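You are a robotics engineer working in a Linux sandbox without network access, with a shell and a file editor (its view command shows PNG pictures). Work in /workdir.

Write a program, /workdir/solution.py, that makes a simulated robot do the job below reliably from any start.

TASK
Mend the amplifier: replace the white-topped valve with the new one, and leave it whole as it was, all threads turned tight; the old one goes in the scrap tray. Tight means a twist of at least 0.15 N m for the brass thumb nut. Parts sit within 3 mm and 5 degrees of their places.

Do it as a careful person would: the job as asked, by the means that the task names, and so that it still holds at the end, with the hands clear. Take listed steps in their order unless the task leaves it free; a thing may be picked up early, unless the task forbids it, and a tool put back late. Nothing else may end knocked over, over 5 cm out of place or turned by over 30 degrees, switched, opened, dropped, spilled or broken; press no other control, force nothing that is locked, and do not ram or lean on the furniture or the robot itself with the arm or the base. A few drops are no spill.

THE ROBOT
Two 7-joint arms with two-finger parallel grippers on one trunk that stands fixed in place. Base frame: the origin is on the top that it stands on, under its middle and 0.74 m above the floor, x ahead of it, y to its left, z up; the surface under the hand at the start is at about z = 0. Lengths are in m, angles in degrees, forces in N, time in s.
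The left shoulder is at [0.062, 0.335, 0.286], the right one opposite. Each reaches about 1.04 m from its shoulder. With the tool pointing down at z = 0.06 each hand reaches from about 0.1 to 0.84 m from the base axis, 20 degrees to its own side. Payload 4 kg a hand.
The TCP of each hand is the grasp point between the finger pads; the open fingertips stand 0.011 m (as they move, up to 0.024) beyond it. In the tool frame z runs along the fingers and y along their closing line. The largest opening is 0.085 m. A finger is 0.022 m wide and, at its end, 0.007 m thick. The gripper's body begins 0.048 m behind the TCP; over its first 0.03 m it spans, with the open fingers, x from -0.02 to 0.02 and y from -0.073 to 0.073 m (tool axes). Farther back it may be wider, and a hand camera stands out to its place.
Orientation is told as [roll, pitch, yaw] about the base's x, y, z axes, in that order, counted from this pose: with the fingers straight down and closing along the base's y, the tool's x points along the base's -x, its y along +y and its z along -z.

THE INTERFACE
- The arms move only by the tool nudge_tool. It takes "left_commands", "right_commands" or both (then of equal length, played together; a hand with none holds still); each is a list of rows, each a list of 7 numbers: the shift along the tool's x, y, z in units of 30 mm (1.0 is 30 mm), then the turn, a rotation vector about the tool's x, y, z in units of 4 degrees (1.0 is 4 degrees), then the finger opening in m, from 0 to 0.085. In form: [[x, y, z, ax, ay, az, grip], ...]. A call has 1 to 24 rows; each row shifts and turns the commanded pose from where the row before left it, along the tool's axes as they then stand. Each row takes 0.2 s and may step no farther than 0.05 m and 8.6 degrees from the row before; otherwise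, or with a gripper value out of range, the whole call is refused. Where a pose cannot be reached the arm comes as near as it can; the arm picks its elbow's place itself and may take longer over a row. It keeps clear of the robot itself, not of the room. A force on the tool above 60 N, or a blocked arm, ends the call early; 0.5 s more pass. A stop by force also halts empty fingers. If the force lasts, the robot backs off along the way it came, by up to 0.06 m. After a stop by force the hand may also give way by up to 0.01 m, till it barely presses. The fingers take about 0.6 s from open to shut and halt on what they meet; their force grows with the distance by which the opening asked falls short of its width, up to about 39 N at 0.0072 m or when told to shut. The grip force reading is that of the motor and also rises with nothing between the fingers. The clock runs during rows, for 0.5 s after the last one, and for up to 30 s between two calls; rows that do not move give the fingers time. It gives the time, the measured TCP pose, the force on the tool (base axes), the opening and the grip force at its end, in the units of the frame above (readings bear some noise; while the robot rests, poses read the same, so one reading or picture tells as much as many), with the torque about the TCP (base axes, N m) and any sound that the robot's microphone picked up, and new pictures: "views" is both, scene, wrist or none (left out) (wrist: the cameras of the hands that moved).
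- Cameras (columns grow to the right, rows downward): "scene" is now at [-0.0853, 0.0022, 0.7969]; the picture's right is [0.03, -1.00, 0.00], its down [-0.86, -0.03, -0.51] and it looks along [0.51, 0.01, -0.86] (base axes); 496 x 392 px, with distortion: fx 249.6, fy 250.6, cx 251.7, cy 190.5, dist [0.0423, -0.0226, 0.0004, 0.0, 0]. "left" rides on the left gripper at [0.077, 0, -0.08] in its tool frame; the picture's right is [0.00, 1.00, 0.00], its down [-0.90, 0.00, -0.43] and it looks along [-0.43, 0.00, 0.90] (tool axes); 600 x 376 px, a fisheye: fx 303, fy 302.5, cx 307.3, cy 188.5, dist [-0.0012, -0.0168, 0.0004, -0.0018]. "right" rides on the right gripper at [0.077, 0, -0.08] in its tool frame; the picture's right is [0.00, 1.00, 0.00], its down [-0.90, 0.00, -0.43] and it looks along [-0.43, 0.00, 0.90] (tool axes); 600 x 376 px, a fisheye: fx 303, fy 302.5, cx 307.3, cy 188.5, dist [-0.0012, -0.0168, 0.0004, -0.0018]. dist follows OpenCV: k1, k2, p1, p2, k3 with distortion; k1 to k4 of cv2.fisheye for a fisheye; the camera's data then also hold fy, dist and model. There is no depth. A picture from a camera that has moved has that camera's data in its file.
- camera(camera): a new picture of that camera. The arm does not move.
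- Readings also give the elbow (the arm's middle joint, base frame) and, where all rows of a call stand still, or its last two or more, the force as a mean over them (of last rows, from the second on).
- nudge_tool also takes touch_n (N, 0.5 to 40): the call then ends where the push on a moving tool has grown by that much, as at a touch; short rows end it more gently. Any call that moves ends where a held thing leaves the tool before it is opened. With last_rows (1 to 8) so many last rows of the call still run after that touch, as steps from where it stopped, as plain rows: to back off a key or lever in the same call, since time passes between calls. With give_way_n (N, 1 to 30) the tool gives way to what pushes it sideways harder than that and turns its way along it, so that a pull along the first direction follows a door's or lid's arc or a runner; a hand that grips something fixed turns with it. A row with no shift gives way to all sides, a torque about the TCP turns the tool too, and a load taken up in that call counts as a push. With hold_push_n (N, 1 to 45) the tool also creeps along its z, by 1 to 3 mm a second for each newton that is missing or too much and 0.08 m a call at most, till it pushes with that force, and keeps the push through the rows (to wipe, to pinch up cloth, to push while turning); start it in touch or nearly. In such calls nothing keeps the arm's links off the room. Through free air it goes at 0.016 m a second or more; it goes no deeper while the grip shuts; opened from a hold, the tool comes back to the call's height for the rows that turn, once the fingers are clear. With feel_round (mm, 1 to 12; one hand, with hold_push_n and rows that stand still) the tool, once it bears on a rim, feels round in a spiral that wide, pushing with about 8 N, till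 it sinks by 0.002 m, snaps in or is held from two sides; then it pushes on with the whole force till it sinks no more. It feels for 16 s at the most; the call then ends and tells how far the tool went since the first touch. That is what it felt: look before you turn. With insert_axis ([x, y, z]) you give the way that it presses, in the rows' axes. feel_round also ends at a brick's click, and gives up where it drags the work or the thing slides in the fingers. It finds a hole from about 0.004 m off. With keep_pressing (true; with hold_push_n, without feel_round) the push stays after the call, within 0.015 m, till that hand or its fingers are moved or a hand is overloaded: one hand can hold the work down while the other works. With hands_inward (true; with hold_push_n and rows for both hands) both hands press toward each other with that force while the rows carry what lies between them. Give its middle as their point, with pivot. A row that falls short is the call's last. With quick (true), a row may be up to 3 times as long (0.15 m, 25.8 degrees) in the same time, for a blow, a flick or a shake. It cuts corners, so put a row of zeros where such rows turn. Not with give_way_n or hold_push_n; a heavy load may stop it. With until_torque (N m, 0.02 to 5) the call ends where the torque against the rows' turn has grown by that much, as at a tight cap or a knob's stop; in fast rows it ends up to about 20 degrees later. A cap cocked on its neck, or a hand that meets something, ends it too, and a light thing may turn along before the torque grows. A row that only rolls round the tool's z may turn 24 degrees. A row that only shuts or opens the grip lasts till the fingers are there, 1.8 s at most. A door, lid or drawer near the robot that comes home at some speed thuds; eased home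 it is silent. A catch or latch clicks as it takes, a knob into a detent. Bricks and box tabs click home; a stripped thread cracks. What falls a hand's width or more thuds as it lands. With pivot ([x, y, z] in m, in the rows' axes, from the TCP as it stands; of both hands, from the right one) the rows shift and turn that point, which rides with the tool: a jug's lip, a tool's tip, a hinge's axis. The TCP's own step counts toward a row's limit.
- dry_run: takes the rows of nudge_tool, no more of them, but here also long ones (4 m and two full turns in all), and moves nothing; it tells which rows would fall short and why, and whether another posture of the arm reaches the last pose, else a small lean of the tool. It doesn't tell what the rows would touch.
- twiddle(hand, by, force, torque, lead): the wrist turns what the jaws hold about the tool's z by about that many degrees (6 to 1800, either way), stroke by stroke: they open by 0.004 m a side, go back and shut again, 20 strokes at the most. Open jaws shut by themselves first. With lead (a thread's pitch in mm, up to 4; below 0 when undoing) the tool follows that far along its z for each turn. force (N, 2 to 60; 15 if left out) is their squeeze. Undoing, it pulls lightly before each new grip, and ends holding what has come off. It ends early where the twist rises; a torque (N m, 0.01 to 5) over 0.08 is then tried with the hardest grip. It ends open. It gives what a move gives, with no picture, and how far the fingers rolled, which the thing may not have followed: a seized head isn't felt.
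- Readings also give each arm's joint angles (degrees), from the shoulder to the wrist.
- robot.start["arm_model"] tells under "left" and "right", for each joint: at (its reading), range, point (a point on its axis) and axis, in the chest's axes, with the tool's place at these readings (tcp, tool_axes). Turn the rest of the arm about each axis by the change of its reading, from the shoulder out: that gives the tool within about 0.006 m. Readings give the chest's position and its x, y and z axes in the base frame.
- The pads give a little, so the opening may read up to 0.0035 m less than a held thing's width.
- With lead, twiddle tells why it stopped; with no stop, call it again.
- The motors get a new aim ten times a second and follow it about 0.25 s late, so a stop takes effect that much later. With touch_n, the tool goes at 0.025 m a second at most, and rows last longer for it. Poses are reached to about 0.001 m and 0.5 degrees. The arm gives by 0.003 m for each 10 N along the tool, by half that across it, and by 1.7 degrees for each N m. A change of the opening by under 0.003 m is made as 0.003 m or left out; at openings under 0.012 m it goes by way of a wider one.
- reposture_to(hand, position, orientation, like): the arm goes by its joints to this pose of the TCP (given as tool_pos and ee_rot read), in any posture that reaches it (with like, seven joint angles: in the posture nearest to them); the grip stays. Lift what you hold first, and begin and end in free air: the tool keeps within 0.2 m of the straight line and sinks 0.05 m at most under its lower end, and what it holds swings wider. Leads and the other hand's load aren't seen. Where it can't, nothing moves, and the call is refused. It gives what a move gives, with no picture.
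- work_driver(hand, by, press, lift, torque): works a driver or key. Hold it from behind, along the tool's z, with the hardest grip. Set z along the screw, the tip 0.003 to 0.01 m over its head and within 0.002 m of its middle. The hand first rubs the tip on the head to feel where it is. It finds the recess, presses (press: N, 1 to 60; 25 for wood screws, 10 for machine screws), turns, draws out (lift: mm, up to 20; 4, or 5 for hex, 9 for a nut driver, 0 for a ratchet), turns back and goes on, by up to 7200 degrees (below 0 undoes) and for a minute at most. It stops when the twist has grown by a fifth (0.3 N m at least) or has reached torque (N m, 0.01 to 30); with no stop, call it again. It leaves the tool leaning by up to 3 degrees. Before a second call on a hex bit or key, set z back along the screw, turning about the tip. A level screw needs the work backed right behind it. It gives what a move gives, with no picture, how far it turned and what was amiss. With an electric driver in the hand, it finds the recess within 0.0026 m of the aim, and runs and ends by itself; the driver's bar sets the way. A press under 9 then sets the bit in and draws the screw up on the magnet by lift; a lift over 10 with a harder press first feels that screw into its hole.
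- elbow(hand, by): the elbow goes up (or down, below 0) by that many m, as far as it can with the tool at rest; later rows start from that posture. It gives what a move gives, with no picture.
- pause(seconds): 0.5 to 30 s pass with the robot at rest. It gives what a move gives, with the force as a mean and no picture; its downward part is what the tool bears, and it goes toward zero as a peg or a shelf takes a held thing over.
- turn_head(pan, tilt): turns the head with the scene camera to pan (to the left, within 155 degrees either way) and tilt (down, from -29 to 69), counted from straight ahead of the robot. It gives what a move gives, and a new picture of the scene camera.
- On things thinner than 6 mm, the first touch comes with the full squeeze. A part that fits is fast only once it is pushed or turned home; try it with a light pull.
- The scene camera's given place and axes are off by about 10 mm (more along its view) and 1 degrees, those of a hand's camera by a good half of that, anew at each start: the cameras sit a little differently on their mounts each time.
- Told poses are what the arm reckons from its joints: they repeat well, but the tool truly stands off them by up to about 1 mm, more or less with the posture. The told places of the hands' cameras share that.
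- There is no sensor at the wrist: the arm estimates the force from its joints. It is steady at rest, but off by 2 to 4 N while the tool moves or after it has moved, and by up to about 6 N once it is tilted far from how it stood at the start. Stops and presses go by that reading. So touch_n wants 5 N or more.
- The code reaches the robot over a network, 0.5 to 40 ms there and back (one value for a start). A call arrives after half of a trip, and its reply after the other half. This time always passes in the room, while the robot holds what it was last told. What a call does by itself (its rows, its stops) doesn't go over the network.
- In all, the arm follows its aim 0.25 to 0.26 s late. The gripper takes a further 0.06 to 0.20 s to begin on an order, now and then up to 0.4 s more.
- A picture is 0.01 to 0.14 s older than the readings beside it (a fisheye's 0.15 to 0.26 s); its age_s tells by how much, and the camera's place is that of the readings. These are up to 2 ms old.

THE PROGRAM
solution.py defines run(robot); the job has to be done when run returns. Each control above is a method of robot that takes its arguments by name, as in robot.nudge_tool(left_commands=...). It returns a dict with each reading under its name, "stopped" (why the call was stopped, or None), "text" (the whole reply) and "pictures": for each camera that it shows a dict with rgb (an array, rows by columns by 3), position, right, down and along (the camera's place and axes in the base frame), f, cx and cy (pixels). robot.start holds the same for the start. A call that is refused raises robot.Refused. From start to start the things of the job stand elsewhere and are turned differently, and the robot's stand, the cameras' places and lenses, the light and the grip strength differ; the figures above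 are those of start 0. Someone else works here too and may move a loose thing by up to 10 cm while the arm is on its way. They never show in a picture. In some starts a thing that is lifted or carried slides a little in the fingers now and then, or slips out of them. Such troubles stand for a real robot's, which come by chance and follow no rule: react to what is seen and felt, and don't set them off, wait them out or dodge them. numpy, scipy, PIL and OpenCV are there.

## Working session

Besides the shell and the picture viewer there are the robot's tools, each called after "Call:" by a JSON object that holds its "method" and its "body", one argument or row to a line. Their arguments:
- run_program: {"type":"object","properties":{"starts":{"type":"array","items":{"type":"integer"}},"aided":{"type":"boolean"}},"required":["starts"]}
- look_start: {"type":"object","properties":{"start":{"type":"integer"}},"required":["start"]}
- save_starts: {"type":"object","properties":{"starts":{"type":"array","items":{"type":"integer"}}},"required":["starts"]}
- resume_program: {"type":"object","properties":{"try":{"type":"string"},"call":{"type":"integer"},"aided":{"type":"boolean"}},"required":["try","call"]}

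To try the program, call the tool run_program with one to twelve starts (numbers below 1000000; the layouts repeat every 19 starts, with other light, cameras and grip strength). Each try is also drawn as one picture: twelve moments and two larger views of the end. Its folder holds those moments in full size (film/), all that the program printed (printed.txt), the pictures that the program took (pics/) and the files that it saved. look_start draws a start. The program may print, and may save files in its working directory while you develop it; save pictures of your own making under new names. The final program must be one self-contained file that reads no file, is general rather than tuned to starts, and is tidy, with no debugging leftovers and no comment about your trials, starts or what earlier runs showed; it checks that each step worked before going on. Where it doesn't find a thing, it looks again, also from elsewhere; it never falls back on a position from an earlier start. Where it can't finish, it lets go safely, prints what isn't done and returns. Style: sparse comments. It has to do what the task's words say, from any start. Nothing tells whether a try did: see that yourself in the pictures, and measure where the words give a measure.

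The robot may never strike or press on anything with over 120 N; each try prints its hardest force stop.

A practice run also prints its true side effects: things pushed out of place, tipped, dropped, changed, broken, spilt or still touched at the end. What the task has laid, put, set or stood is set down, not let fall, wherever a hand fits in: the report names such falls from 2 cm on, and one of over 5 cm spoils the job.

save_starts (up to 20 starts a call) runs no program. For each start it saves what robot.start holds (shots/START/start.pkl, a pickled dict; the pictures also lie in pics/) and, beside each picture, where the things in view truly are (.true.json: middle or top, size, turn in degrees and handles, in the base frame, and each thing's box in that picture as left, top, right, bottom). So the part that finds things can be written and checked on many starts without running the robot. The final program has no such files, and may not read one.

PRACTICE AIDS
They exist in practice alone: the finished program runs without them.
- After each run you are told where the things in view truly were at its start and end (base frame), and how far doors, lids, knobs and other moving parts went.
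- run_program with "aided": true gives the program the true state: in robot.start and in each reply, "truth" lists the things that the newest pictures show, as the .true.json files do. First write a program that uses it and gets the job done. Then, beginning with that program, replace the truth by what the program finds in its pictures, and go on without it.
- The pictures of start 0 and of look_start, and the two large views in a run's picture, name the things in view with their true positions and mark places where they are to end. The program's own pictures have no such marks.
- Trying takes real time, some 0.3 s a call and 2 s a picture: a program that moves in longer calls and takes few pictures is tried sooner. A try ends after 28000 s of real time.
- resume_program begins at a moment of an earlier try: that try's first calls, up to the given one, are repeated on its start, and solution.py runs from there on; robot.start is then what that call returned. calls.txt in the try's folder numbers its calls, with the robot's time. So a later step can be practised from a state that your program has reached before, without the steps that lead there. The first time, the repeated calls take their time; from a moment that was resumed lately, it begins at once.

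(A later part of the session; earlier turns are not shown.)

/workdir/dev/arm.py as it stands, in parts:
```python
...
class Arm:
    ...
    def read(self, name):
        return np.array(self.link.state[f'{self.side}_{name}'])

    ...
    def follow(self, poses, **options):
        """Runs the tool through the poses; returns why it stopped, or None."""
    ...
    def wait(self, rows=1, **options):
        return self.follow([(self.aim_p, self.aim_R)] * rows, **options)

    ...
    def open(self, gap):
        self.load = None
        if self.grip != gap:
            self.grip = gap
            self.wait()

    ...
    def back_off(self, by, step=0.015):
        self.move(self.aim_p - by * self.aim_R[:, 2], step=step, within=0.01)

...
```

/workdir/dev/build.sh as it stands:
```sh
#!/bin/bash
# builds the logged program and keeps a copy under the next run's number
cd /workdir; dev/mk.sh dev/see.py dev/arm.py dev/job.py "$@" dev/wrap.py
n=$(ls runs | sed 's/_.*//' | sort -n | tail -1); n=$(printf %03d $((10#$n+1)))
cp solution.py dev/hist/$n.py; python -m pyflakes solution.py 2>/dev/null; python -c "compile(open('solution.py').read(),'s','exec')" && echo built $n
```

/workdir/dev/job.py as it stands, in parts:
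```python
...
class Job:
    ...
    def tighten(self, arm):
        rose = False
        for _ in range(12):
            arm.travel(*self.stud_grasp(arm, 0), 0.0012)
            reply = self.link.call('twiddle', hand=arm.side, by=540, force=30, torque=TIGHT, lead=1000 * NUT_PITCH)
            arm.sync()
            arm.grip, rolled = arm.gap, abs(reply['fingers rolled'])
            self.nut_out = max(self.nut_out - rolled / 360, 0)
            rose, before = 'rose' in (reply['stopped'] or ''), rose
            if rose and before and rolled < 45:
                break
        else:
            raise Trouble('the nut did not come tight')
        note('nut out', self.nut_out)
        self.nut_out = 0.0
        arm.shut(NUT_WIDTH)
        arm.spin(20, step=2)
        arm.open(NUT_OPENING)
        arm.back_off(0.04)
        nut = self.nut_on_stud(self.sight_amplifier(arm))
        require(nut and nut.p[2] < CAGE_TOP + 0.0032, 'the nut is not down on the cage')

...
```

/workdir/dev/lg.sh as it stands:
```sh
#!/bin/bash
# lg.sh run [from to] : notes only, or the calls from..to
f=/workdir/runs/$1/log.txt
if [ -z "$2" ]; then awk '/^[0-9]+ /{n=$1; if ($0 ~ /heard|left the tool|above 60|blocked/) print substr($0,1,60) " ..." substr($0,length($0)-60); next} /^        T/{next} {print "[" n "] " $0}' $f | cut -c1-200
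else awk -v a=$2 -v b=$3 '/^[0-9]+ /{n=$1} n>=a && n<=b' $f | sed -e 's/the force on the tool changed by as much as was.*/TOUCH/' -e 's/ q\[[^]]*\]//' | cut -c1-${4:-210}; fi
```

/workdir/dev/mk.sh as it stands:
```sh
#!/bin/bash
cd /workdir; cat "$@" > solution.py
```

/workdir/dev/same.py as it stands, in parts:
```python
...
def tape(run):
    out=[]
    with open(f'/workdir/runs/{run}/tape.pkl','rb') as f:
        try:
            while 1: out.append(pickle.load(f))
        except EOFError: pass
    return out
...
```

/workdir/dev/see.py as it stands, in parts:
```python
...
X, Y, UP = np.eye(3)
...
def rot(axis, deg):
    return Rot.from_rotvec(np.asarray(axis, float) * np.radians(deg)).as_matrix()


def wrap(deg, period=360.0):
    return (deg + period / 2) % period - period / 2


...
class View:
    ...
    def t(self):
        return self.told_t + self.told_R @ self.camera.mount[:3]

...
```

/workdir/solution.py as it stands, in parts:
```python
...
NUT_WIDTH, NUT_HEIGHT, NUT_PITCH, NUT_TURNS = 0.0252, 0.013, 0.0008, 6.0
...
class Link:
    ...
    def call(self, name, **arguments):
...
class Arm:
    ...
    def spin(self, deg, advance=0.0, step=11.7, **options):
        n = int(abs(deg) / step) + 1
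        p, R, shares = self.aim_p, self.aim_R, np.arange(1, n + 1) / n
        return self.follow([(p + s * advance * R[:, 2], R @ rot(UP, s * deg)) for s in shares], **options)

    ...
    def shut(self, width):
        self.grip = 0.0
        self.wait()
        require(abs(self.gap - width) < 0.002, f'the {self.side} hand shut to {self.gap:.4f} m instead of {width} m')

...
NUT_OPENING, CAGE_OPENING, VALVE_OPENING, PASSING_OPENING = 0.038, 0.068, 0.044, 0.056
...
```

View /workdir/runs/103_start305/film.png

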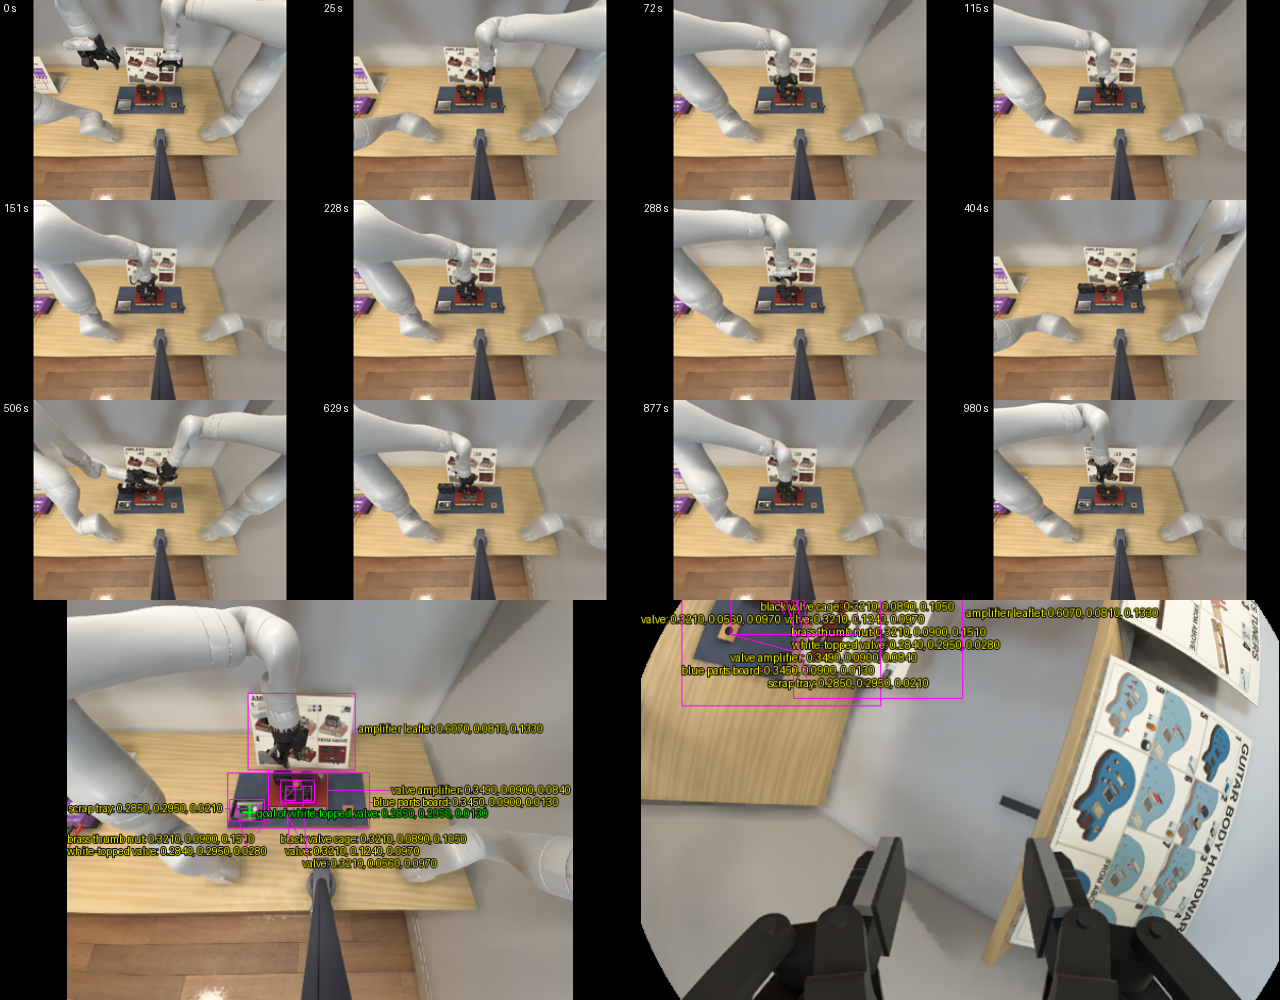

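```bash
cd /workdir && cat > /tmp/t6.py <<'E'
exec(open('/workdir/dev/rp.py').read())
for run in sys.argv[1:]:
    run=run.split('/')[-1]; t=tape(run)
    n=max(i for i in range(1,len(t)) if t[i][0]=='twiddle'); side=t[n][1]['hand']
    print(run,side,[ (t[i][0][:4],round(t[i][2][side+'_wrist_torque'][2],3),round(t[i][2][side+'_gripper_force'])) for i in range(n,n+4)],'|',t[n][2]['stopped'],t[n][2]['fingers rolled'])
E
python /tmp/t6.py runs/102_*
```

```text
102_start172 left [('twid', 0.02, 0), ('nudg', -0.06, 33), ('nudg', 0.13, 33), ('nudg', 0.11, 0)] | the twist at the wrist rose to the torque asked for 1.0
102_start180 left [('twid', 0.08, 0), ('nudg', 0.04, 34), ('nudg', 0.26, 34), ('nudg', -0.01, 0)] | the twist at the wrist rose to the torque asked for 2.0
102_start181 left [('twid', 0.2, 0), ('nudg', 0.24, 34), ('nudg', 0.2, 34), ('nudg', -0.12, 0)] | the twist at the wrist rose to the torque asked for 2.0
102_start182 left [('twid', 0.11, 0), ('nudg', 0.09, 40), ('nudg', 0.32, 40), ('nudg', 0.0, 0)] | the twist at the wrist rose to the torque asked for 2.0
102_start183 left [('twid', 0.07, 0), ('nudg', 0.1, 45), ('nudg', 0.61, 45), ('nudg', 0.04, 0)] | the twist at the wrist rose to the torque asked for 1.0
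102_start185 left [('twid', -0.08, 0), ('nudg', -0.17, 45), ('nudg', 0.22, 45), ('nudg', -0.02, 0)] | the twist at the wrist rose to the torque asked for 1.0
102_start186 left [('twid', 0.0, 0), ('nudg', -0.02, 37), ('nudg', 0.5, 36), ('nudg', 0.03, 0)] | the twist at the wrist rose to the torque asked for 2.0
102_start187 left [('twid', 0.12, 0), ('nudg', 0.16, 32), ('nudg', 0.34, 32), ('nudg', -0.05, 0)] | the twist at the wrist rose to the torque asked for 2.0
102_start188 left [('twid', 0.08, 0), ('nudg', 0.18, 34), ('nudg', 0.22, 34), ('nudg', -0.01, 0)] | the twist at the wrist rose to the torque asked for 0.0
102_start189 left [('twid', -0.12, 0), ('nudg', -0.12, 30), ('nudg', 0.14, 30), ('nudg', -0.13, 0)] | the twist at the wrist rose to the torque asked for 1.0
102_start190 left [('twid', 0.05, 0), ('nudg', 0.05, 32), ('nudg', 0.44, 32), ('nudg', 0.1, 0)] | the twist at the wrist rose to the torque asked for 2.0
102_start191 left [('twid', 0.04, 0), ('nudg', 0.05, 28), ('nudg', 0.18, 28), ('nudg', -0.08, 0)] | the twist at the wrist rose to the torque asked for 2.0
```

```bash
cd /workdir && cp solution.py dev/hist/final_103.py && cat > dev/e30.py <<'E'


def experiment(robot):
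    link = Link(robot); arm = link.arms[0]; arm.grip = 0.0
    def nut():
        return [t['yaw'] for t in link.state.get('truth', []) if 'nut' in t['name'] and 'yaw' in t]
    def mean(n=6):
        v = [link.call('pause', seconds=1)['left_wrist_torque'][2] for _ in range(n)]
        return round(float(np.mean(v)), 3), round(float(np.std(v)), 3)
    print('held after the last turn', mean(), nut())
    arm.open(NUT_OPENING); print('open', mean(), nut())
    arm.spin(10, step=2); print('free, after tightening turn', mean(3))
    arm.spin(-10, step=2); print('free, after undoing turn', mean(3))
    arm.shut(NUT_WIDTH); print('shut', mean(3), nut())
    for k in range(8):
        arm.spin(-2, step=2); print('undo', 2 * k + 2, mean(2), nut())
E
dev/build.sh dev/e30.py; for s in 172 188 191; do grep "tighten.spin" runs/102_start$s/log.txt | cut -c1-60; done; tail -22 runs/102_start172/calls.txt | head -8
```

```text
built 104
433 942.0 refit_nut.tighten.spin L11  [319.7,91.7,171.1] [0.
405 887.6 refit_nut.tighten.spin L11  [321.4,-11.1,171.5] [0
444 965.9 refit_nut.tighten.spin L11  [321.3,90.3,170.9] [0.
421 805.2 s twiddle
422 810.5 s nudge_tool
423 811.2 s nudge_tool
424 847.7 s twiddle
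425 853.0 s nudge_tool
426 889.5 s twiddle
427 894.8 s nudge_tool
428 895.5 s nudge_tool
```

Call:
{"method": "resume_program", "body": {
  "try": "102_start172",
  "call": 433,
  "aided": true
}}

```text
start 172: the program ran to its end; ended at 1010 s after 49 calls; force stops 0; side effects: cage nut is still touched; picture: runs/104_start172/film.png
truly, at the start (base frame, m): black valve cage middle [0.321, 0.09, 0.105], turned -90.0 degrees; valve middle [0.321, 0.124, 0.097], turned -90.0 degrees; valve middle [0.269, -0.175, 0.025], turned 51.0 degrees; brass thumb nut middle [0.321, 0.09, 0.152], turned -90.0 degrees; white-topped valve middle [0.321, 0.056, 0.097], turned -90.0 degrees; scrap tray top [0.285, 0.295, 0.013], turned -90.0 degrees; valve amplifier middle [0.349, 0.09, 0.084], turned -90.0 degrees; blue parts board middle [0.345, 0.09, 0.013], turned -90.0 degrees; amplifier leaflet middle [0.607, 0.081, 0.133], turned -92.0 degrees; scrap tray middle [0.285, 0.295, 0.021], turned -90.0 degrees
truly, at the end (base frame, m): black valve cage middle [0.321, 0.091, 0.105], turned -90.0 degrees; valve middle [0.321, 0.124, 0.097], turned -90.0 degrees; valve middle [0.321, 0.056, 0.097], turned -89.0 degrees; brass thumb nut middle [0.321, 0.09, 0.151], turned 128.0 degrees; white-topped valve middle [0.288, 0.295, 0.028], turned 16.0 degrees; scrap tray top [0.285, 0.295, 0.013], turned -90.0 degrees; valve amplifier middle [0.349, 0.09, 0.084], turned -90.0 degrees; blue parts board middle [0.345, 0.09, 0.013], turned -90.0 degrees; scrap tray middle [0.285, 0.295, 0.021], turned -90.0 degrees; amplifier leaflet middle [0.607, 0.081, 0.133], turned -92.0 degrees
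held after the last turn (0.023, 0.068) [112.0]
open (0.105, 0.01) [112.0]
free, after tightening turn (-0.093, 0.009)
free, after undoing turn (-0.02, 0.014)
shut (0.037, 0.039) [112.0]
undo 2 (-0.115, 0.045) [114.0]
undo 4 (-0.14, 0.03) [116.0]
undo 6 (-0.125, 0.045) [118.0]
undo 8 (-0.135, 0.025) [120.0]
undo 10 (0.035, 0.025) [122.0]
undo 12 (-0.15, 0.01) [124.0]
undo 14 (-0.055, 0.015) [126.0]
undo 16 (-0.075, 0.055) [128.0]
```

Call:
{"method": "resume_program", "body": {
  "try": "102_start191",
  "call": 444,
  "aided": true
}}

```text
start 191: the program ran to its end; ended at 1035 s after 49 calls; force stops 0; side effects: cage nut is still touched; picture: runs/105_start191/film.png
truly, at the start (base frame, m): black valve cage middle [0.321, 0.09, 0.105], turned -90.0 degrees; valve middle [0.321, 0.124, 0.097], turned -90.0 degrees; valve middle [0.269, -0.175, 0.025], turned 51.0 degrees; brass thumb nut middle [0.321, 0.09, 0.152], turned -90.0 degrees; white-topped valve middle [0.321, 0.056, 0.097], turned -90.0 degrees; scrap tray top [0.285, 0.295, 0.013], turned -90.0 degrees; amplifier leaflet middle [0.607, 0.081, 0.133], turned -92.0 degrees; valve amplifier middle [0.349, 0.09, 0.084], turned -90.0 degrees; scrap tray middle [0.285, 0.295, 0.021], turned -90.0 degrees; blue parts board middle [0.345, 0.09, 0.013], turned -90.0 degrees
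truly, at the end (base frame, m): black valve cage middle [0.321, 0.091, 0.105], turned -90.0 degrees; valve middle [0.321, 0.124, 0.097], turned -90.0 degrees; valve middle [0.321, 0.056, 0.097], turned -89.0 degrees; brass thumb nut middle [0.321, 0.09, 0.151], turned 91.0 degrees; white-topped valve middle [0.285, 0.297, 0.028], turned 16.0 degrees; scrap tray top [0.285, 0.295, 0.013], turned -90.0 degrees; valve amplifier middle [0.349, 0.09, 0.084], turned -90.0 degrees; blue parts board middle [0.345, 0.09, 0.013], turned -90.0 degrees; scrap tray middle [0.285, 0.295, 0.021], turned -90.0 degrees; amplifier leaflet middle [0.607, 0.081, 0.133], turned -92.0 degrees
held after the last turn (0.03, 0.053) [90.0]
open (-0.077, 0.007) [90.0]
free, after tightening turn (0.063, 0.012)
free, after undoing turn (-0.037, 0.005)
shut (0.017, 0.104) [90.0]
undo 2 (0.0, 0.03) [90.0]
undo 4 (-0.015, 0.075) [90.0]
undo 6 (0.14, 0.08) [90.0]
undo 8 (0.07, 0.0) [90.0]
undo 10 (0.045, 0.025) [90.0]
undo 12 (0.065, 0.055) [90.0]
undo 14 (-0.04, 0.07) [90.0]
undo 16 (-0.03, 0.12) [91.0]
```

```bash
cd /workdir && dev/lg.sh 102_start172 408 435 260 | grep -v "picture\|arrive" | sed 's/refit_nut.//; s/{.*}//' | cut -c1-200; dev/lg.sh 102_start191 424 446 260 | grep -v "picture\|arrive" | sed 's/refit_nut.//; s/{.*}//'| cut -c1-200; grep -l "tight\|torque" dev/e*.py
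```

```text
best [0.3482 0.0914 0.0325 0.0443] [0.39 0.39 0.39 0.39 0.39 0.39]
amp [0.3196 0.0914 0.    ] 0.0469215768170011 [0.41 0.37]
409 742.6 start_nut.travel L6  [319.6,91.1,212.4] [0.2,0.1,-91.1] F[-0.5,0.0,0.8] g25.5 
        T brass thumb nut [321,92,192] 138.0 0
410 743.5 start_nut.move L2  [320.5,91.2,194.7] [0.2,0.1,-91.2] F[0.0,-0.4,-0.1] g25.5 
        T brass thumb nut [321,93,174] 138.0 0
        T brass thumb nut [320,92,174] 138.0 0
412 746.2 start_nut.feel L16  [319.5,91.6,186.3] [-0.3,0.0,-91.2] F[-2.1,-0.3,-0.2] g25.5 stopped in row 8 (left hand): TOUCH
        T brass thumb nut [320,93,165] 138.0 0
413 747.4 start_nut.feel L11  [319.5,91.8,186.3] [-0.3,0.1,-91.2] F[-2.2,-0.2,-0.4] g25.5 stopped in row 3 (left hand): TOUCH
414 751.9 start_nut.wait L2  [320.2,89.3,177.3] [-0.2,-0.2,-91.2] F[-1.0,0.3,1.8] g25.5 the left tool went since the first touch: [0.0009, -0.0025, -0.009] | stopped in row 2 (left hand): it sank and 
        T brass thumb nut [321,91,156] 138.0 0
415 759.3 start_nut.spin L23  [321.3,90.5,176.8] [0.0,0.0,4.7] F[-0.8,3.5,5.2] g25.5 
        T good [321,124,97] -90.0 0
        T valve [321,56,97] -89.0 0
        T brass thumb nut [321,90,156] -125.0 0
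        T valve amplifier [349,90,84] -90.0 0
416 761.1 start_nut.lifts_off.feel L9  [321.3,90.5,176.8] [-0.1,0.0,4.7] F[-1.0,0.4,0.1] g25.5 stopped in row 6 (left hand): TOUCH
417 762.5 start_nut.lifts_off.feel L9  [321.2,90.5,176.8] [-0.1,0.0,4.8] F[-1.1,0.4,0.0] g25.5 stopped in row 4 (left hand): TOUCH
418 763.4 start_nut.open.wait L1  [320.6,89.0,176.9] [-0.1,0.0,4.8] F[0.5,0.3,-0.7] g37.7 
419 767.3 tighten.travel L17  [318.1,90.0,175.4] [0.2,-0.3,136.8] F[-1.5,-1.3,-0.8] g37.7 
421 805.2 tighten L  [320.4,90.8,175.3] [0.0,-0.3,-42.9] F[0.1,-0.4,-0.4] g38.5 fingers rolled: 540.0 | strokes: 4
        T brass thumb nut [321,90,155] 53.0 0
422 810.5 tighten.travel L24  [320.0,90.6,175.7] [-0.3,0.1,136.9] F[-1.1,0.0,0.0] g38.5 
424 847.7 tighten L  [320.3,90.6,173.9] [0.3,-0.1,-43.4] F[-0.1,-1.0,-0.1] g38.5 fingers rolled: 540.0 | strokes: 4
        T brass thumb nut [321,90,153] -130.0 0
425 853.0 tighten.travel L24  [320.0,90.9,173.6] [0.0,-0.1,137.0] F[-0.2,-0.9,-1.3] g38.5 
426 889.5 tighten L  [320.4,90.5,173.6] [0.3,0.1,-43.4] F[0.6,0.4,-0.4] g38.5 fingers rolled: 540.0 | strokes: 4
        T brass thumb nut [321,90,152] 48.0 0
427 894.8 tighten.travel L24  [320.5,90.2,170.6] [-0.2,0.0,137.2] F[-2.0,-0.6,0.0] g38.5 
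429 924.6 tighten L  [320.4,90.1,172.6] [0.4,0.1,87.7] F[-0.5,0.6,0.2] g38.5 fingers rolled: 268.0 | strokes: 4 | stopped: the twist at the wrist rose to the torque asked for
        T brass thumb nut [321,90,151] 117.0 0
430 926.6 tighten.travel L7  [319.6,91.2,171.2] [-0.2,0.2,137.0] F[-0.3,-0.5,0.9] g38.5 
431 938.2 tighten L  [319.5,91.3,171.1] [0.2,0.1,135.2] F[-1.9,-0.8,-0.1] g38.5 fingers rolled: 1.0 | strokes: 2 | stopped: the twist at the wrist rose to the torque asked for
        T brass thumb nut [321,90,151] 113.0 0
nut out 0.019444444444444365
432 939.3 tighten.shut.wait L1  [319.5,91.3,171.1] [0.2,0.1,135.2] F[-2.2,-0.8,0.1] g25.5 
433 942.0 tighten.spin L11  [319.7,91.7,171.1] [0.1,0.2,115.1] F[0.4,-0.6,-0.6] g25.2 
        T brass thumb nut [321,90,151] 112.0 0
434 942.9 tighten.open.wait L1  [319.7,91.7,171.0] [0.1,0.2,115.0] F[-0.1,-1.0,-0.7] g38.5 
435 944.0 tighten.back_off.move L3  [319.4,91.3,211.3] [0.0,0.3,115.0] F[-0.6,0.8,-1.4] g38.5 
424 771.6 start_nut.travel L5  [322.5,90.6,210.3] [-0.1,0.2,-91.1] F[-0.9,-1.5,0.8] g25.2 
        T brass thumb nut [322,91,190] 120.0 0
425 772.6 start_nut.move L2  [322.2,90.4,193.8] [-0.1,0.2,-91.3] F[-1.1,-3.3,-0.2] g25.2 
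        T brass thumb nut [322,90,173] 120.0 0
426 775.8 start_nut.feel L16  [321.5,90.0,176.8] [-0.1,0.2,-91.3] F[-2.1,-2.7,-0.2] g25.2 stopped in row 13 (left hand): TOUCH
        T brass thumb nut [321,90,156] 120.0 0
427 777.0 start_nut.feel L4  [321.5,90.0,176.8] [-0.1,0.2,-91.3] F[-2.2,-2.5,-0.1] g25.2 stopped in row 3 (left hand): TOUCH
428 784.4 start_nut.spin L23  [321.2,89.8,176.3] [0.0,0.0,4.6] F[-3.0,-1.2,3.3] g25.2 
        T black valve cage [322,90,105] -90.0 0
        T valve [322,56,97] -89.0 0
        T brass thumb nut [322,90,156] -144.0 0
429 786.2 start_nut.lifts_off.feel L9  [321.2,89.8,176.4] [0.0,0.0,4.7] F[-0.5,-1.4,0.5] g25.2 stopped in row 6 (left hand): TOUCH
        T valve amplifier [350,90,84] -90.0 0
430 787.5 start_nut.lifts_off.feel L8  [321.2,89.8,176.4] [0.0,0.0,4.7] F[-0.5,-1.7,0.6] g25.2 stopped in row 4 (left hand): TOUCH
        T good [322,124,97] -90.0 0
431 788.5 start_nut.open.wait L1  [322.6,90.2,176.3] [0.0,0.0,4.7] F[-0.3,-0.9,0.7] g38.4 
432 792.5 tighten.travel L17  [324.6,90.5,176.6] [0.1,-0.1,136.9] F[1.0,-0.6,-1.2] g38.4 
434 829.4 tighten L  [321.5,89.8,174.2] [0.4,-0.2,-43.1] F[0.0,-2.6,-0.8] g38.8 fingers rolled: 540.0 | strokes: 4
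        T black valve cage [322,91,105] -90.0 0
        T good [321,124,97] -90.0 0
        T brass thumb nut [322,90,155] 36.0 0
435 834.8 tighten.travel L24  [321.8,89.9,174.7] [0.1,-0.2,136.6] F[-0.4,-0.7,-1.0] g38.8 
436 871.0 tighten L  [321.7,89.7,174.2] [0.3,0.6,-44.0] F[-0.9,-1.9,1.2] g38.8 fingers rolled: 540.0 | strokes: 4
        T black valve cage [321,91,105] -90.0 0
        T valve [321,56,97] -89.0 0
        T brass thumb nut [321,90,153] -143.0 0
        T valve amplifier [349,90,84] -90.0 0
437 876.4 tighten.travel L24  [322.0,89.6,173.7] [0.2,0.0,136.9] F[1.0,-2.1,-1.5] g38.8 
438 912.9 tighten L  [321.6,90.0,172.2] [0.1,-0.1,-43.1] F[-0.4,-3.2,-1.7] g38.8 fingers rolled: 540.0 | strokes: 4
        T brass thumb nut [321,90,152] 37.0 0
439 918.2 tighten.travel L24  [321.3,90.2,172.5] [0.3,-0.1,136.8] F[1.7,-1.6,-1.2] g38.8 
440 948.0 tighten L  [321.8,90.2,172.0] [0.2,0.1,70.7] F[-1.4,-2.3,-1.2] g39.1 fingers rolled: 295.0 | strokes: 4 | stopped: the twist at the wrist rose to the torque asked for
        T brass thumb nut [321,90,151] 100.0 0
441 950.3 tighten.travel L9  [321.8,90.9,170.9] [0.2,0.0,136.9] F[-1.7,-4.5,0.8] g39.1 
442 962.3 tighten L  [321.3,90.1,170.9] [0.1,0.0,128.0] F[-0.4,-3.6,-0.4] g38.4 fingers rolled: 2.0 | strokes: 2 | stopped: the twist at the wrist rose to the torque asked for
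        T brass thumb nut [321,90,151] 97.0 0
nut out 0
443 963.2 tighten.shut.wait L1  [321.3,90.1,170.9] [0.0,0.0,128.0] F[-0.4,-3.6,-0.3] g24.8 
444 965.9 tighten.spin L11  [321.3,90.3,170.9] [0.0,0.0,108.1] F[-1.2,-3.7,0.7] g25.5 
        T brass thumb nut [321,90,151] 90.0 0
445 967.0 tighten.open.wait L1  [321.3,90.3,170.8] [0.0,0.0,107.6] F[-0.9,-3.1,0.7] g38.1 
446 968.2 tighten.back_off.move L3  [321.3,90.5,211.3] [-0.1,0.1,107.6] F[-1.0,-3.0,-1.2] g38.1 
dev/e15.py
dev/e16.py
dev/e3.py
dev/e30.py
dev/e9.py
```

```bash
cd /workdir && cat dev/e15.py dev/e16.py | head -70; for e in "def experiment" ; do grep -l "until_torque" dev/hist/*.py | head; done
```

```text
def experiment(robot):
    job = Job(robot); arm = job.right
    job.amp = new_amplifier(np.array([0.271, 0.040, 0]), 0); arm.grip = arm.gap
    valve = job.seat(-0.034 * Y)
    def shots():
        for x, z, tilt in ((-0.05, 0.2, 0), (-0.06, 0.17, 0), (-0.03, 0.2, 12)):
            p = valve.p * [1, 1, 0] + [x, 0, z]
            arm.cross(p, rot(Y, -tilt) @ DOWN, 0.2, within=0.01); arm.picture()
    shots()
    R = job.across(arm)
    job.reach_for(arm, valve.at([0, 0, GLASS_GRIP]), R, VALVE_OPENING, 0.07, 'v')
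    arm.shut(GLASS_WIDTH); arm.picture()
    for k in range(3):
        arm.line(arm.aim_p, rot(UP, -3) @ arm.aim_R); r = job.link.state; note(arm.read('wrist_torque'), arm.read('ee_rot')); arm.picture()
    arm.open(VALVE_OPENING); arm.back_off(0.07)
    shots()

def experiment(robot):
    job = Job(robot); arm = job.left; arm.grip = arm.gap
    def tq(tag):
        a = arm.read('wrist_torque')[2]
        r = job.link.call('pause', seconds=1.0)
        y = [(t['yaw'], t['centre']) for t in r['truth'] if 'nut' in t['name'] or 'valve amp' in t['name']]
        note('   ', tag, a, arm.read('wrist_torque')[2], arm.read('ee_rot')[2], y, arm.read('gripper_force'))
    for rate, n in ((1, 12), (2, 10), (4, 6), (8, 4), (12, 4), (22, 3)):
        arm.shut(NUT_WIDTH); tq('shut')
        p, R = arm.aim_p, arm.aim_R
        s = arm.follow([(p, R @ rot(UP, rate * (k + 1))) for k in range(n)]); tq(f'{rate} {s}')
        arm.open(NUT_OPENING); arm.spin(-rate * n); tq('open')
dev/hist/020.py
dev/hist/022.py
dev/hist/023.py
dev/hist/024.py
dev/hist/025.py
dev/hist/026.py
dev/hist/027.py
dev/hist/028.py
dev/hist/029.py
dev/hist/030.py
```

```bash
cd /workdir && cat > dev/e30.py <<'E'


def experiment(robot):
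    link = Link(robot); arm = link.arms[0]; arm.grip = 0.0
    def nut():
        return [t['yaw'] for t in link.state.get('truth', []) if 'nut' in t['name'] and 'yaw' in t][0]
    arm.wait()
    for T in (0.05, 0.1, 0.15, 0.15, 0.2, 0.25, 0.3, 0.4):
        for k in range(6):
            if nut() > 146: break
            arm.spin(-(150 - nut()), step=4)
        arm.spin(nut() - 144, step=1.5); a = nut(); before = arm.read('wrist_torque')[2]
        p, R = arm.aim_p, arm.aim_R; y0 = arm.read('ee_rot')[2]
        s = arm.follow([(p, R @ rot(UP, 1.6 * (k + 1))) for k in range(24)], until_torque=T)
        print(T, 'nut from', a, 'to', nut(), 'hand turned', round(wrap(y0 - arm.read('ee_rot')[2]), 1), before, arm.read('wrist_torque')[2], (s or '')[:60])
E
dev/build.sh dev/e30.py
```

```text
built 106
```

Call:
{"method": "resume_program", "body": {
  "try": "102_start172",
  "call": 433,
  "aided": true
}}

```text
start 172: the program ran to its end; ended at 988 s after 25 calls; force stops 0; side effects: cage nut is still touched; picture: runs/106_start172/film.png
truly, at the start (base frame, m): black valve cage middle [0.321, 0.09, 0.105], turned -90.0 degrees; valve middle [0.321, 0.124, 0.097], turned -90.0 degrees; valve middle [0.269, -0.175, 0.025], turned 51.0 degrees; brass thumb nut middle [0.321, 0.09, 0.152], turned -90.0 degrees; white-topped valve middle [0.321, 0.056, 0.097], turned -90.0 degrees; scrap tray top [0.285, 0.295, 0.013], turned -90.0 degrees; valve amplifier middle [0.349, 0.09, 0.084], turned -90.0 degrees; blue parts board middle [0.345, 0.09, 0.013], turned -90.0 degrees; amplifier leaflet middle [0.607, 0.081, 0.133], turned -92.0 degrees; scrap tray middle [0.285, 0.295, 0.021], turned -90.0 degrees
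truly, at the end (base frame, m): black valve cage middle [0.321, 0.091, 0.105], turned -90.0 degrees; valve middle [0.321, 0.124, 0.097], turned -90.0 degrees; valve middle [0.321, 0.056, 0.097], turned -89.0 degrees; brass thumb nut middle [0.321, 0.09, 0.151], turned 114.0 degrees; white-topped valve middle [0.288, 0.295, 0.028], turned 16.0 degrees; scrap tray top [0.285, 0.295, 0.013], turned -90.0 degrees; valve amplifier middle [0.349, 0.09, 0.084], turned -90.0 degrees; blue parts board middle [0.345, 0.09, 0.013], turned -90.0 degrees; scrap tray middle [0.285, 0.295, 0.021], turned -90.0 degrees; amplifier leaflet middle [0.607, 0.081, 0.133], turned -92.0 degrees
0.05 nut from 144.0 to 143.0 hand turned 0.8 -0.08 0.04 stopped in row 3 (left hand): the torque grew by the amount 
0.1 nut from 144.0 to 143.0 hand turned 1.1 -0.18 -0.05 stopped in row 2 (left hand): the torque grew by the amount 
0.15 nut from 144.0 to 139.0 hand turned 4.9 -0.06 -0.04 stopped in row 4 (left hand): the torque grew by the amount 
0.15 nut from 144.0 to 136.0 hand turned 8.0 -0.08 -0.07 stopped in row 6 (left hand): the torque grew by the amount 
0.2 nut from 144.0 to 140.0 hand turned 4.1 -0.12 0.02 stopped in row 3 (left hand): the torque grew by the amount 
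0.25 nut from 144.0 to 126.0 hand turned 19.6 0.0 0.06 stopped in row 13 (left hand): the torque grew by the amount
0.3 nut from 144.0 to 123.0 hand turned 21.8 0.0 -0.01 stopped in row 15 (left hand): the torque grew by the amount
0.4 nut from 144.0 to 114.0 hand turned 31.5 -0.12 -0.28 stopped in row 21 (left hand): the torque grew by the amount
```

```bash
cd /workdir && cat > /tmp/t7.py <<'E'
exec(open('/workdir/dev/rp.py').read())
rows=[]
for run in sys.argv[1:]:
    run=run.split('/')[-1]; t=tape(run)
    tw=[i for i in range(1,len(t)) if t[i][0]=='twiddle']
    if not tw: continue
    n=tw[-1]; side=t[n][1]['hand']
    def yaw(i):
        while 1:
            y=[x['yaw'] for x in t[i][2].get('truth') or [] if 'nut' in x['name'] and 'yaw' in x]
            if y: return y[0]
            i-=1
    s=max(i for i in range(1,n) if t[i][1].get('hold_push_n')==4)
    T=lambda i:t[i][2][side+'_wrist_torque'][2]
    rows.append((wrap(yaw(s-1)-yaw(n+3)),wrap(yaw(s-1)-yaw(n)),T(n+2),T(n+1),T(n+3),round(t[n+2][2][side+'_gripper_force']),run,side))
rows.sort()
for r in rows[:12]+rows[-4:]: print(r)
a=np.array([r[:6] for r in rows])
for lo,hi in ((0,24),(24,28),(28,33),(33,40),(40,50),(50,180)):
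    m=(a[:,0]>=lo)&(a[:,0]<hi)
    if m.any(): print(lo,hi,m.sum(),a[m].mean(0).round(2))
E
python /tmp/t7.py runs/075_* runs/091_* runs/099_* runs/100_* runs/101_* runs/102_*
```

```text
(26.0, 25.0, 0.13, -0.06, 0.11, 33, '102_start172', 'left')
(26.0, 25.0, 0.16, 0.01, 0.03, 35, '075_start116', 'left')
(26.0, 25.0, 0.2, 0.19, 0.13, 32, '099_start152', 'left')
(27.0, 26.0, 0.12, -0.09, 0.05, 35, '100_start168', 'left')
(27.0, 26.0, 0.24, 0.3, 0.15, 35, '099_start156', 'left')
(29.0, 29.0, -0.01, -0.01, -0.04, 39, '075_start131', 'left')
(30.0, 22.0, 0.36, 0.02, 0.08, 28, '091_start134', 'left')
(30.0, 23.0, 0.16, -0.2, -0.12, 28, '099_start155', 'left')
(30.0, 23.0, 0.18, 0.05, -0.08, 28, '102_start191', 'left')
(30.0, 27.0, 0.14, 0.11, -0.04, 28, '091_start133', 'left')
(31.0, 23.0, 0.08, -0.12, -0.11, 30, '099_start149', 'left')
(31.0, 23.0, 0.12, 0.04, -0.15, 31, '101_start173', 'left')
(36.0, 24.0, 0.46, 0.06, 0.01, 40, '075_start122', 'left')
(38.0, 24.0, 0.61, 0.1, 0.04, 45, '102_start183', 'left')
(39.0, 35.0, 0.38, 0.23, 0.07, 41, '100_start160', 'left')
(40.0, 36.0, 0.22, -0.17, -0.02, 45, '102_start185', 'left')
24 28 5 [26.4  25.4   0.17  0.07  0.09 34.  ]
28 33 24 [31.25 24.25  0.2   0.01 -0.05 31.88]
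33 40 38 [34.47 23.58  0.38  0.01  0.02 38.  ]
40 50 1 [40.   36.    0.22 -0.17 -0.02 45.  ]
```

```bash
cd /workdir && f=$(grep -l "for rate, n in" dev/hist/*.py); echo $f; for x in $f; do n=$(basename $x .py); for r in runs/${n}_*; do echo $r; grep "^    [a-z0-9]" $r/log.txt | sed 's/, \[[^]]*\]//g' | cut -c1-150 | head -20; done; done; grep -l "crack" runs/*/log.txt
```

```text
dev/hist/029.py
runs/029_start108
    shut 0.0 -0.05 41.8 [(11.0), (-90.0)] 41.7
    1 None 0.52 0.39 30.3 [(6.0), (-90.0)] 41.5
    open 0.04 0.04 41.8 [(6.0), (-90.0)] 0.1
    shut 0.13 0.05 41.6 [(6.0), (-90.0)] 42.2
    2 None 0.36 0.21 22.2 [(6.0), (-90.0)] 41.8
    open 0.07 0.06 41.9 [(6.0), (-90.0)] 0.0
    shut 0.1 0.03 41.7 [(6.0), (-90.0)] 41.8
    4 None 0.38 0.18 17.9 [(6.0), (-90.0)] 41.7
    open 0.06 0.06 41.8 [(6.0), (-90.0)] 0.0
    shut -0.04 -0.16 41.7 [(6.0), (-90.0)] 42.0
    8 None -0.12 -0.19 9.9 [(6.0), (-90.0)] 42.3
    open 0.1 0.09 41.9 [(6.0), (-90.0)] 0.0
    shut 0.03 0.01 41.7 [(6.0), (-90.0)] 42.4
    12 None 0.48 0.28 -6.0 [(5.0), (-90.0)] 41.6
    open -0.02 0.07 41.9 [(5.0), (-90.0)] 0.1
    shut 0.14 0.09 41.8 [(5.0), (-90.0)] 41.8
    22 None 0.24 0.08 -24.0 [(5.0), (-90.0)] 42.2
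    open -0.11 -0.11 42.0 [(5.0), (-90.0)] 0.0
```

```bash
cd /workdir && cat > dev/e30.py <<'E'


def experiment(robot):
    link = Link(robot); arm = link.arms[0]; arm.grip = 0.0
    def nut():
        return [t['yaw'] for t in link.state.get('truth', []) if 'nut' in t['name'] and 'yaw' in t][0]
    for k in range(8):
        arm.spin(8, step=2); print(28 + 8 * k, nut(), arm.read('wrist_torque')[2], arm.gap)
    arm.open(NUT_OPENING); arm.back_off(0.04)
E
dev/build.sh dev/e30.py
```

```text
built 107
```

Call:
{"method": "resume_program", "body": {
  "try": "102_start172",
  "call": 433,
  "aided": true
}}

```text
start 172: the program ran to its end; ended at 956 s after 10 calls; force stops 0; side effects: none; picture: runs/107_start172/film.png
truly, at the start (base frame, m): black valve cage middle [0.321, 0.09, 0.105], turned -90.0 degrees; valve middle [0.321, 0.124, 0.097], turned -90.0 degrees; valve middle [0.269, -0.175, 0.025], turned 51.0 degrees; brass thumb nut middle [0.321, 0.09, 0.152], turned -90.0 degrees; white-topped valve middle [0.321, 0.056, 0.097], turned -90.0 degrees; scrap tray top [0.285, 0.295, 0.013], turned -90.0 degrees; valve amplifier middle [0.349, 0.09, 0.084], turned -90.0 degrees; blue parts board middle [0.345, 0.09, 0.013], turned -90.0 degrees; amplifier leaflet middle [0.607, 0.081, 0.133], turned -92.0 degrees; scrap tray middle [0.285, 0.295, 0.021], turned -90.0 degrees
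truly, at the end (base frame, m): black valve cage middle [0.321, 0.091, 0.105], turned -90.0 degrees; valve middle [0.321, 0.124, 0.097], turned -90.0 degrees; valve middle [0.321, 0.056, 0.097], turned -89.0 degrees; brass thumb nut middle [0.321, 0.09, 0.151], turned 106.0 degrees; white-topped valve middle [0.288, 0.295, 0.028], turned 16.0 degrees; scrap tray top [0.285, 0.295, 0.013], turned -90.0 degrees; valve amplifier middle [0.349, 0.09, 0.084], turned -90.0 degrees; blue parts board middle [0.345, 0.09, 0.013], turned -90.0 degrees; scrap tray middle [0.285, 0.295, 0.021], turned -90.0 degrees; amplifier leaflet middle [0.607, 0.081, 0.133], turned -92.0 degrees
28 111.0 0.29 0.0252
36 107.0 0.32 0.0255
44 107.0 0.21 0.0255
52 106.0 0.06 0.0255
60 106.0 0.28 0.0247
68 106.0 0.24 0.0255
76 106.0 0.18 0.0255
84 106.0 0.06 0.0255
```

```bash
cd /workdir && sed -i 's/arm.spin(20, step=2)/arm.spin(45, step=2)/' dev/job.py && dev/build.sh
```

```text
built 108
```

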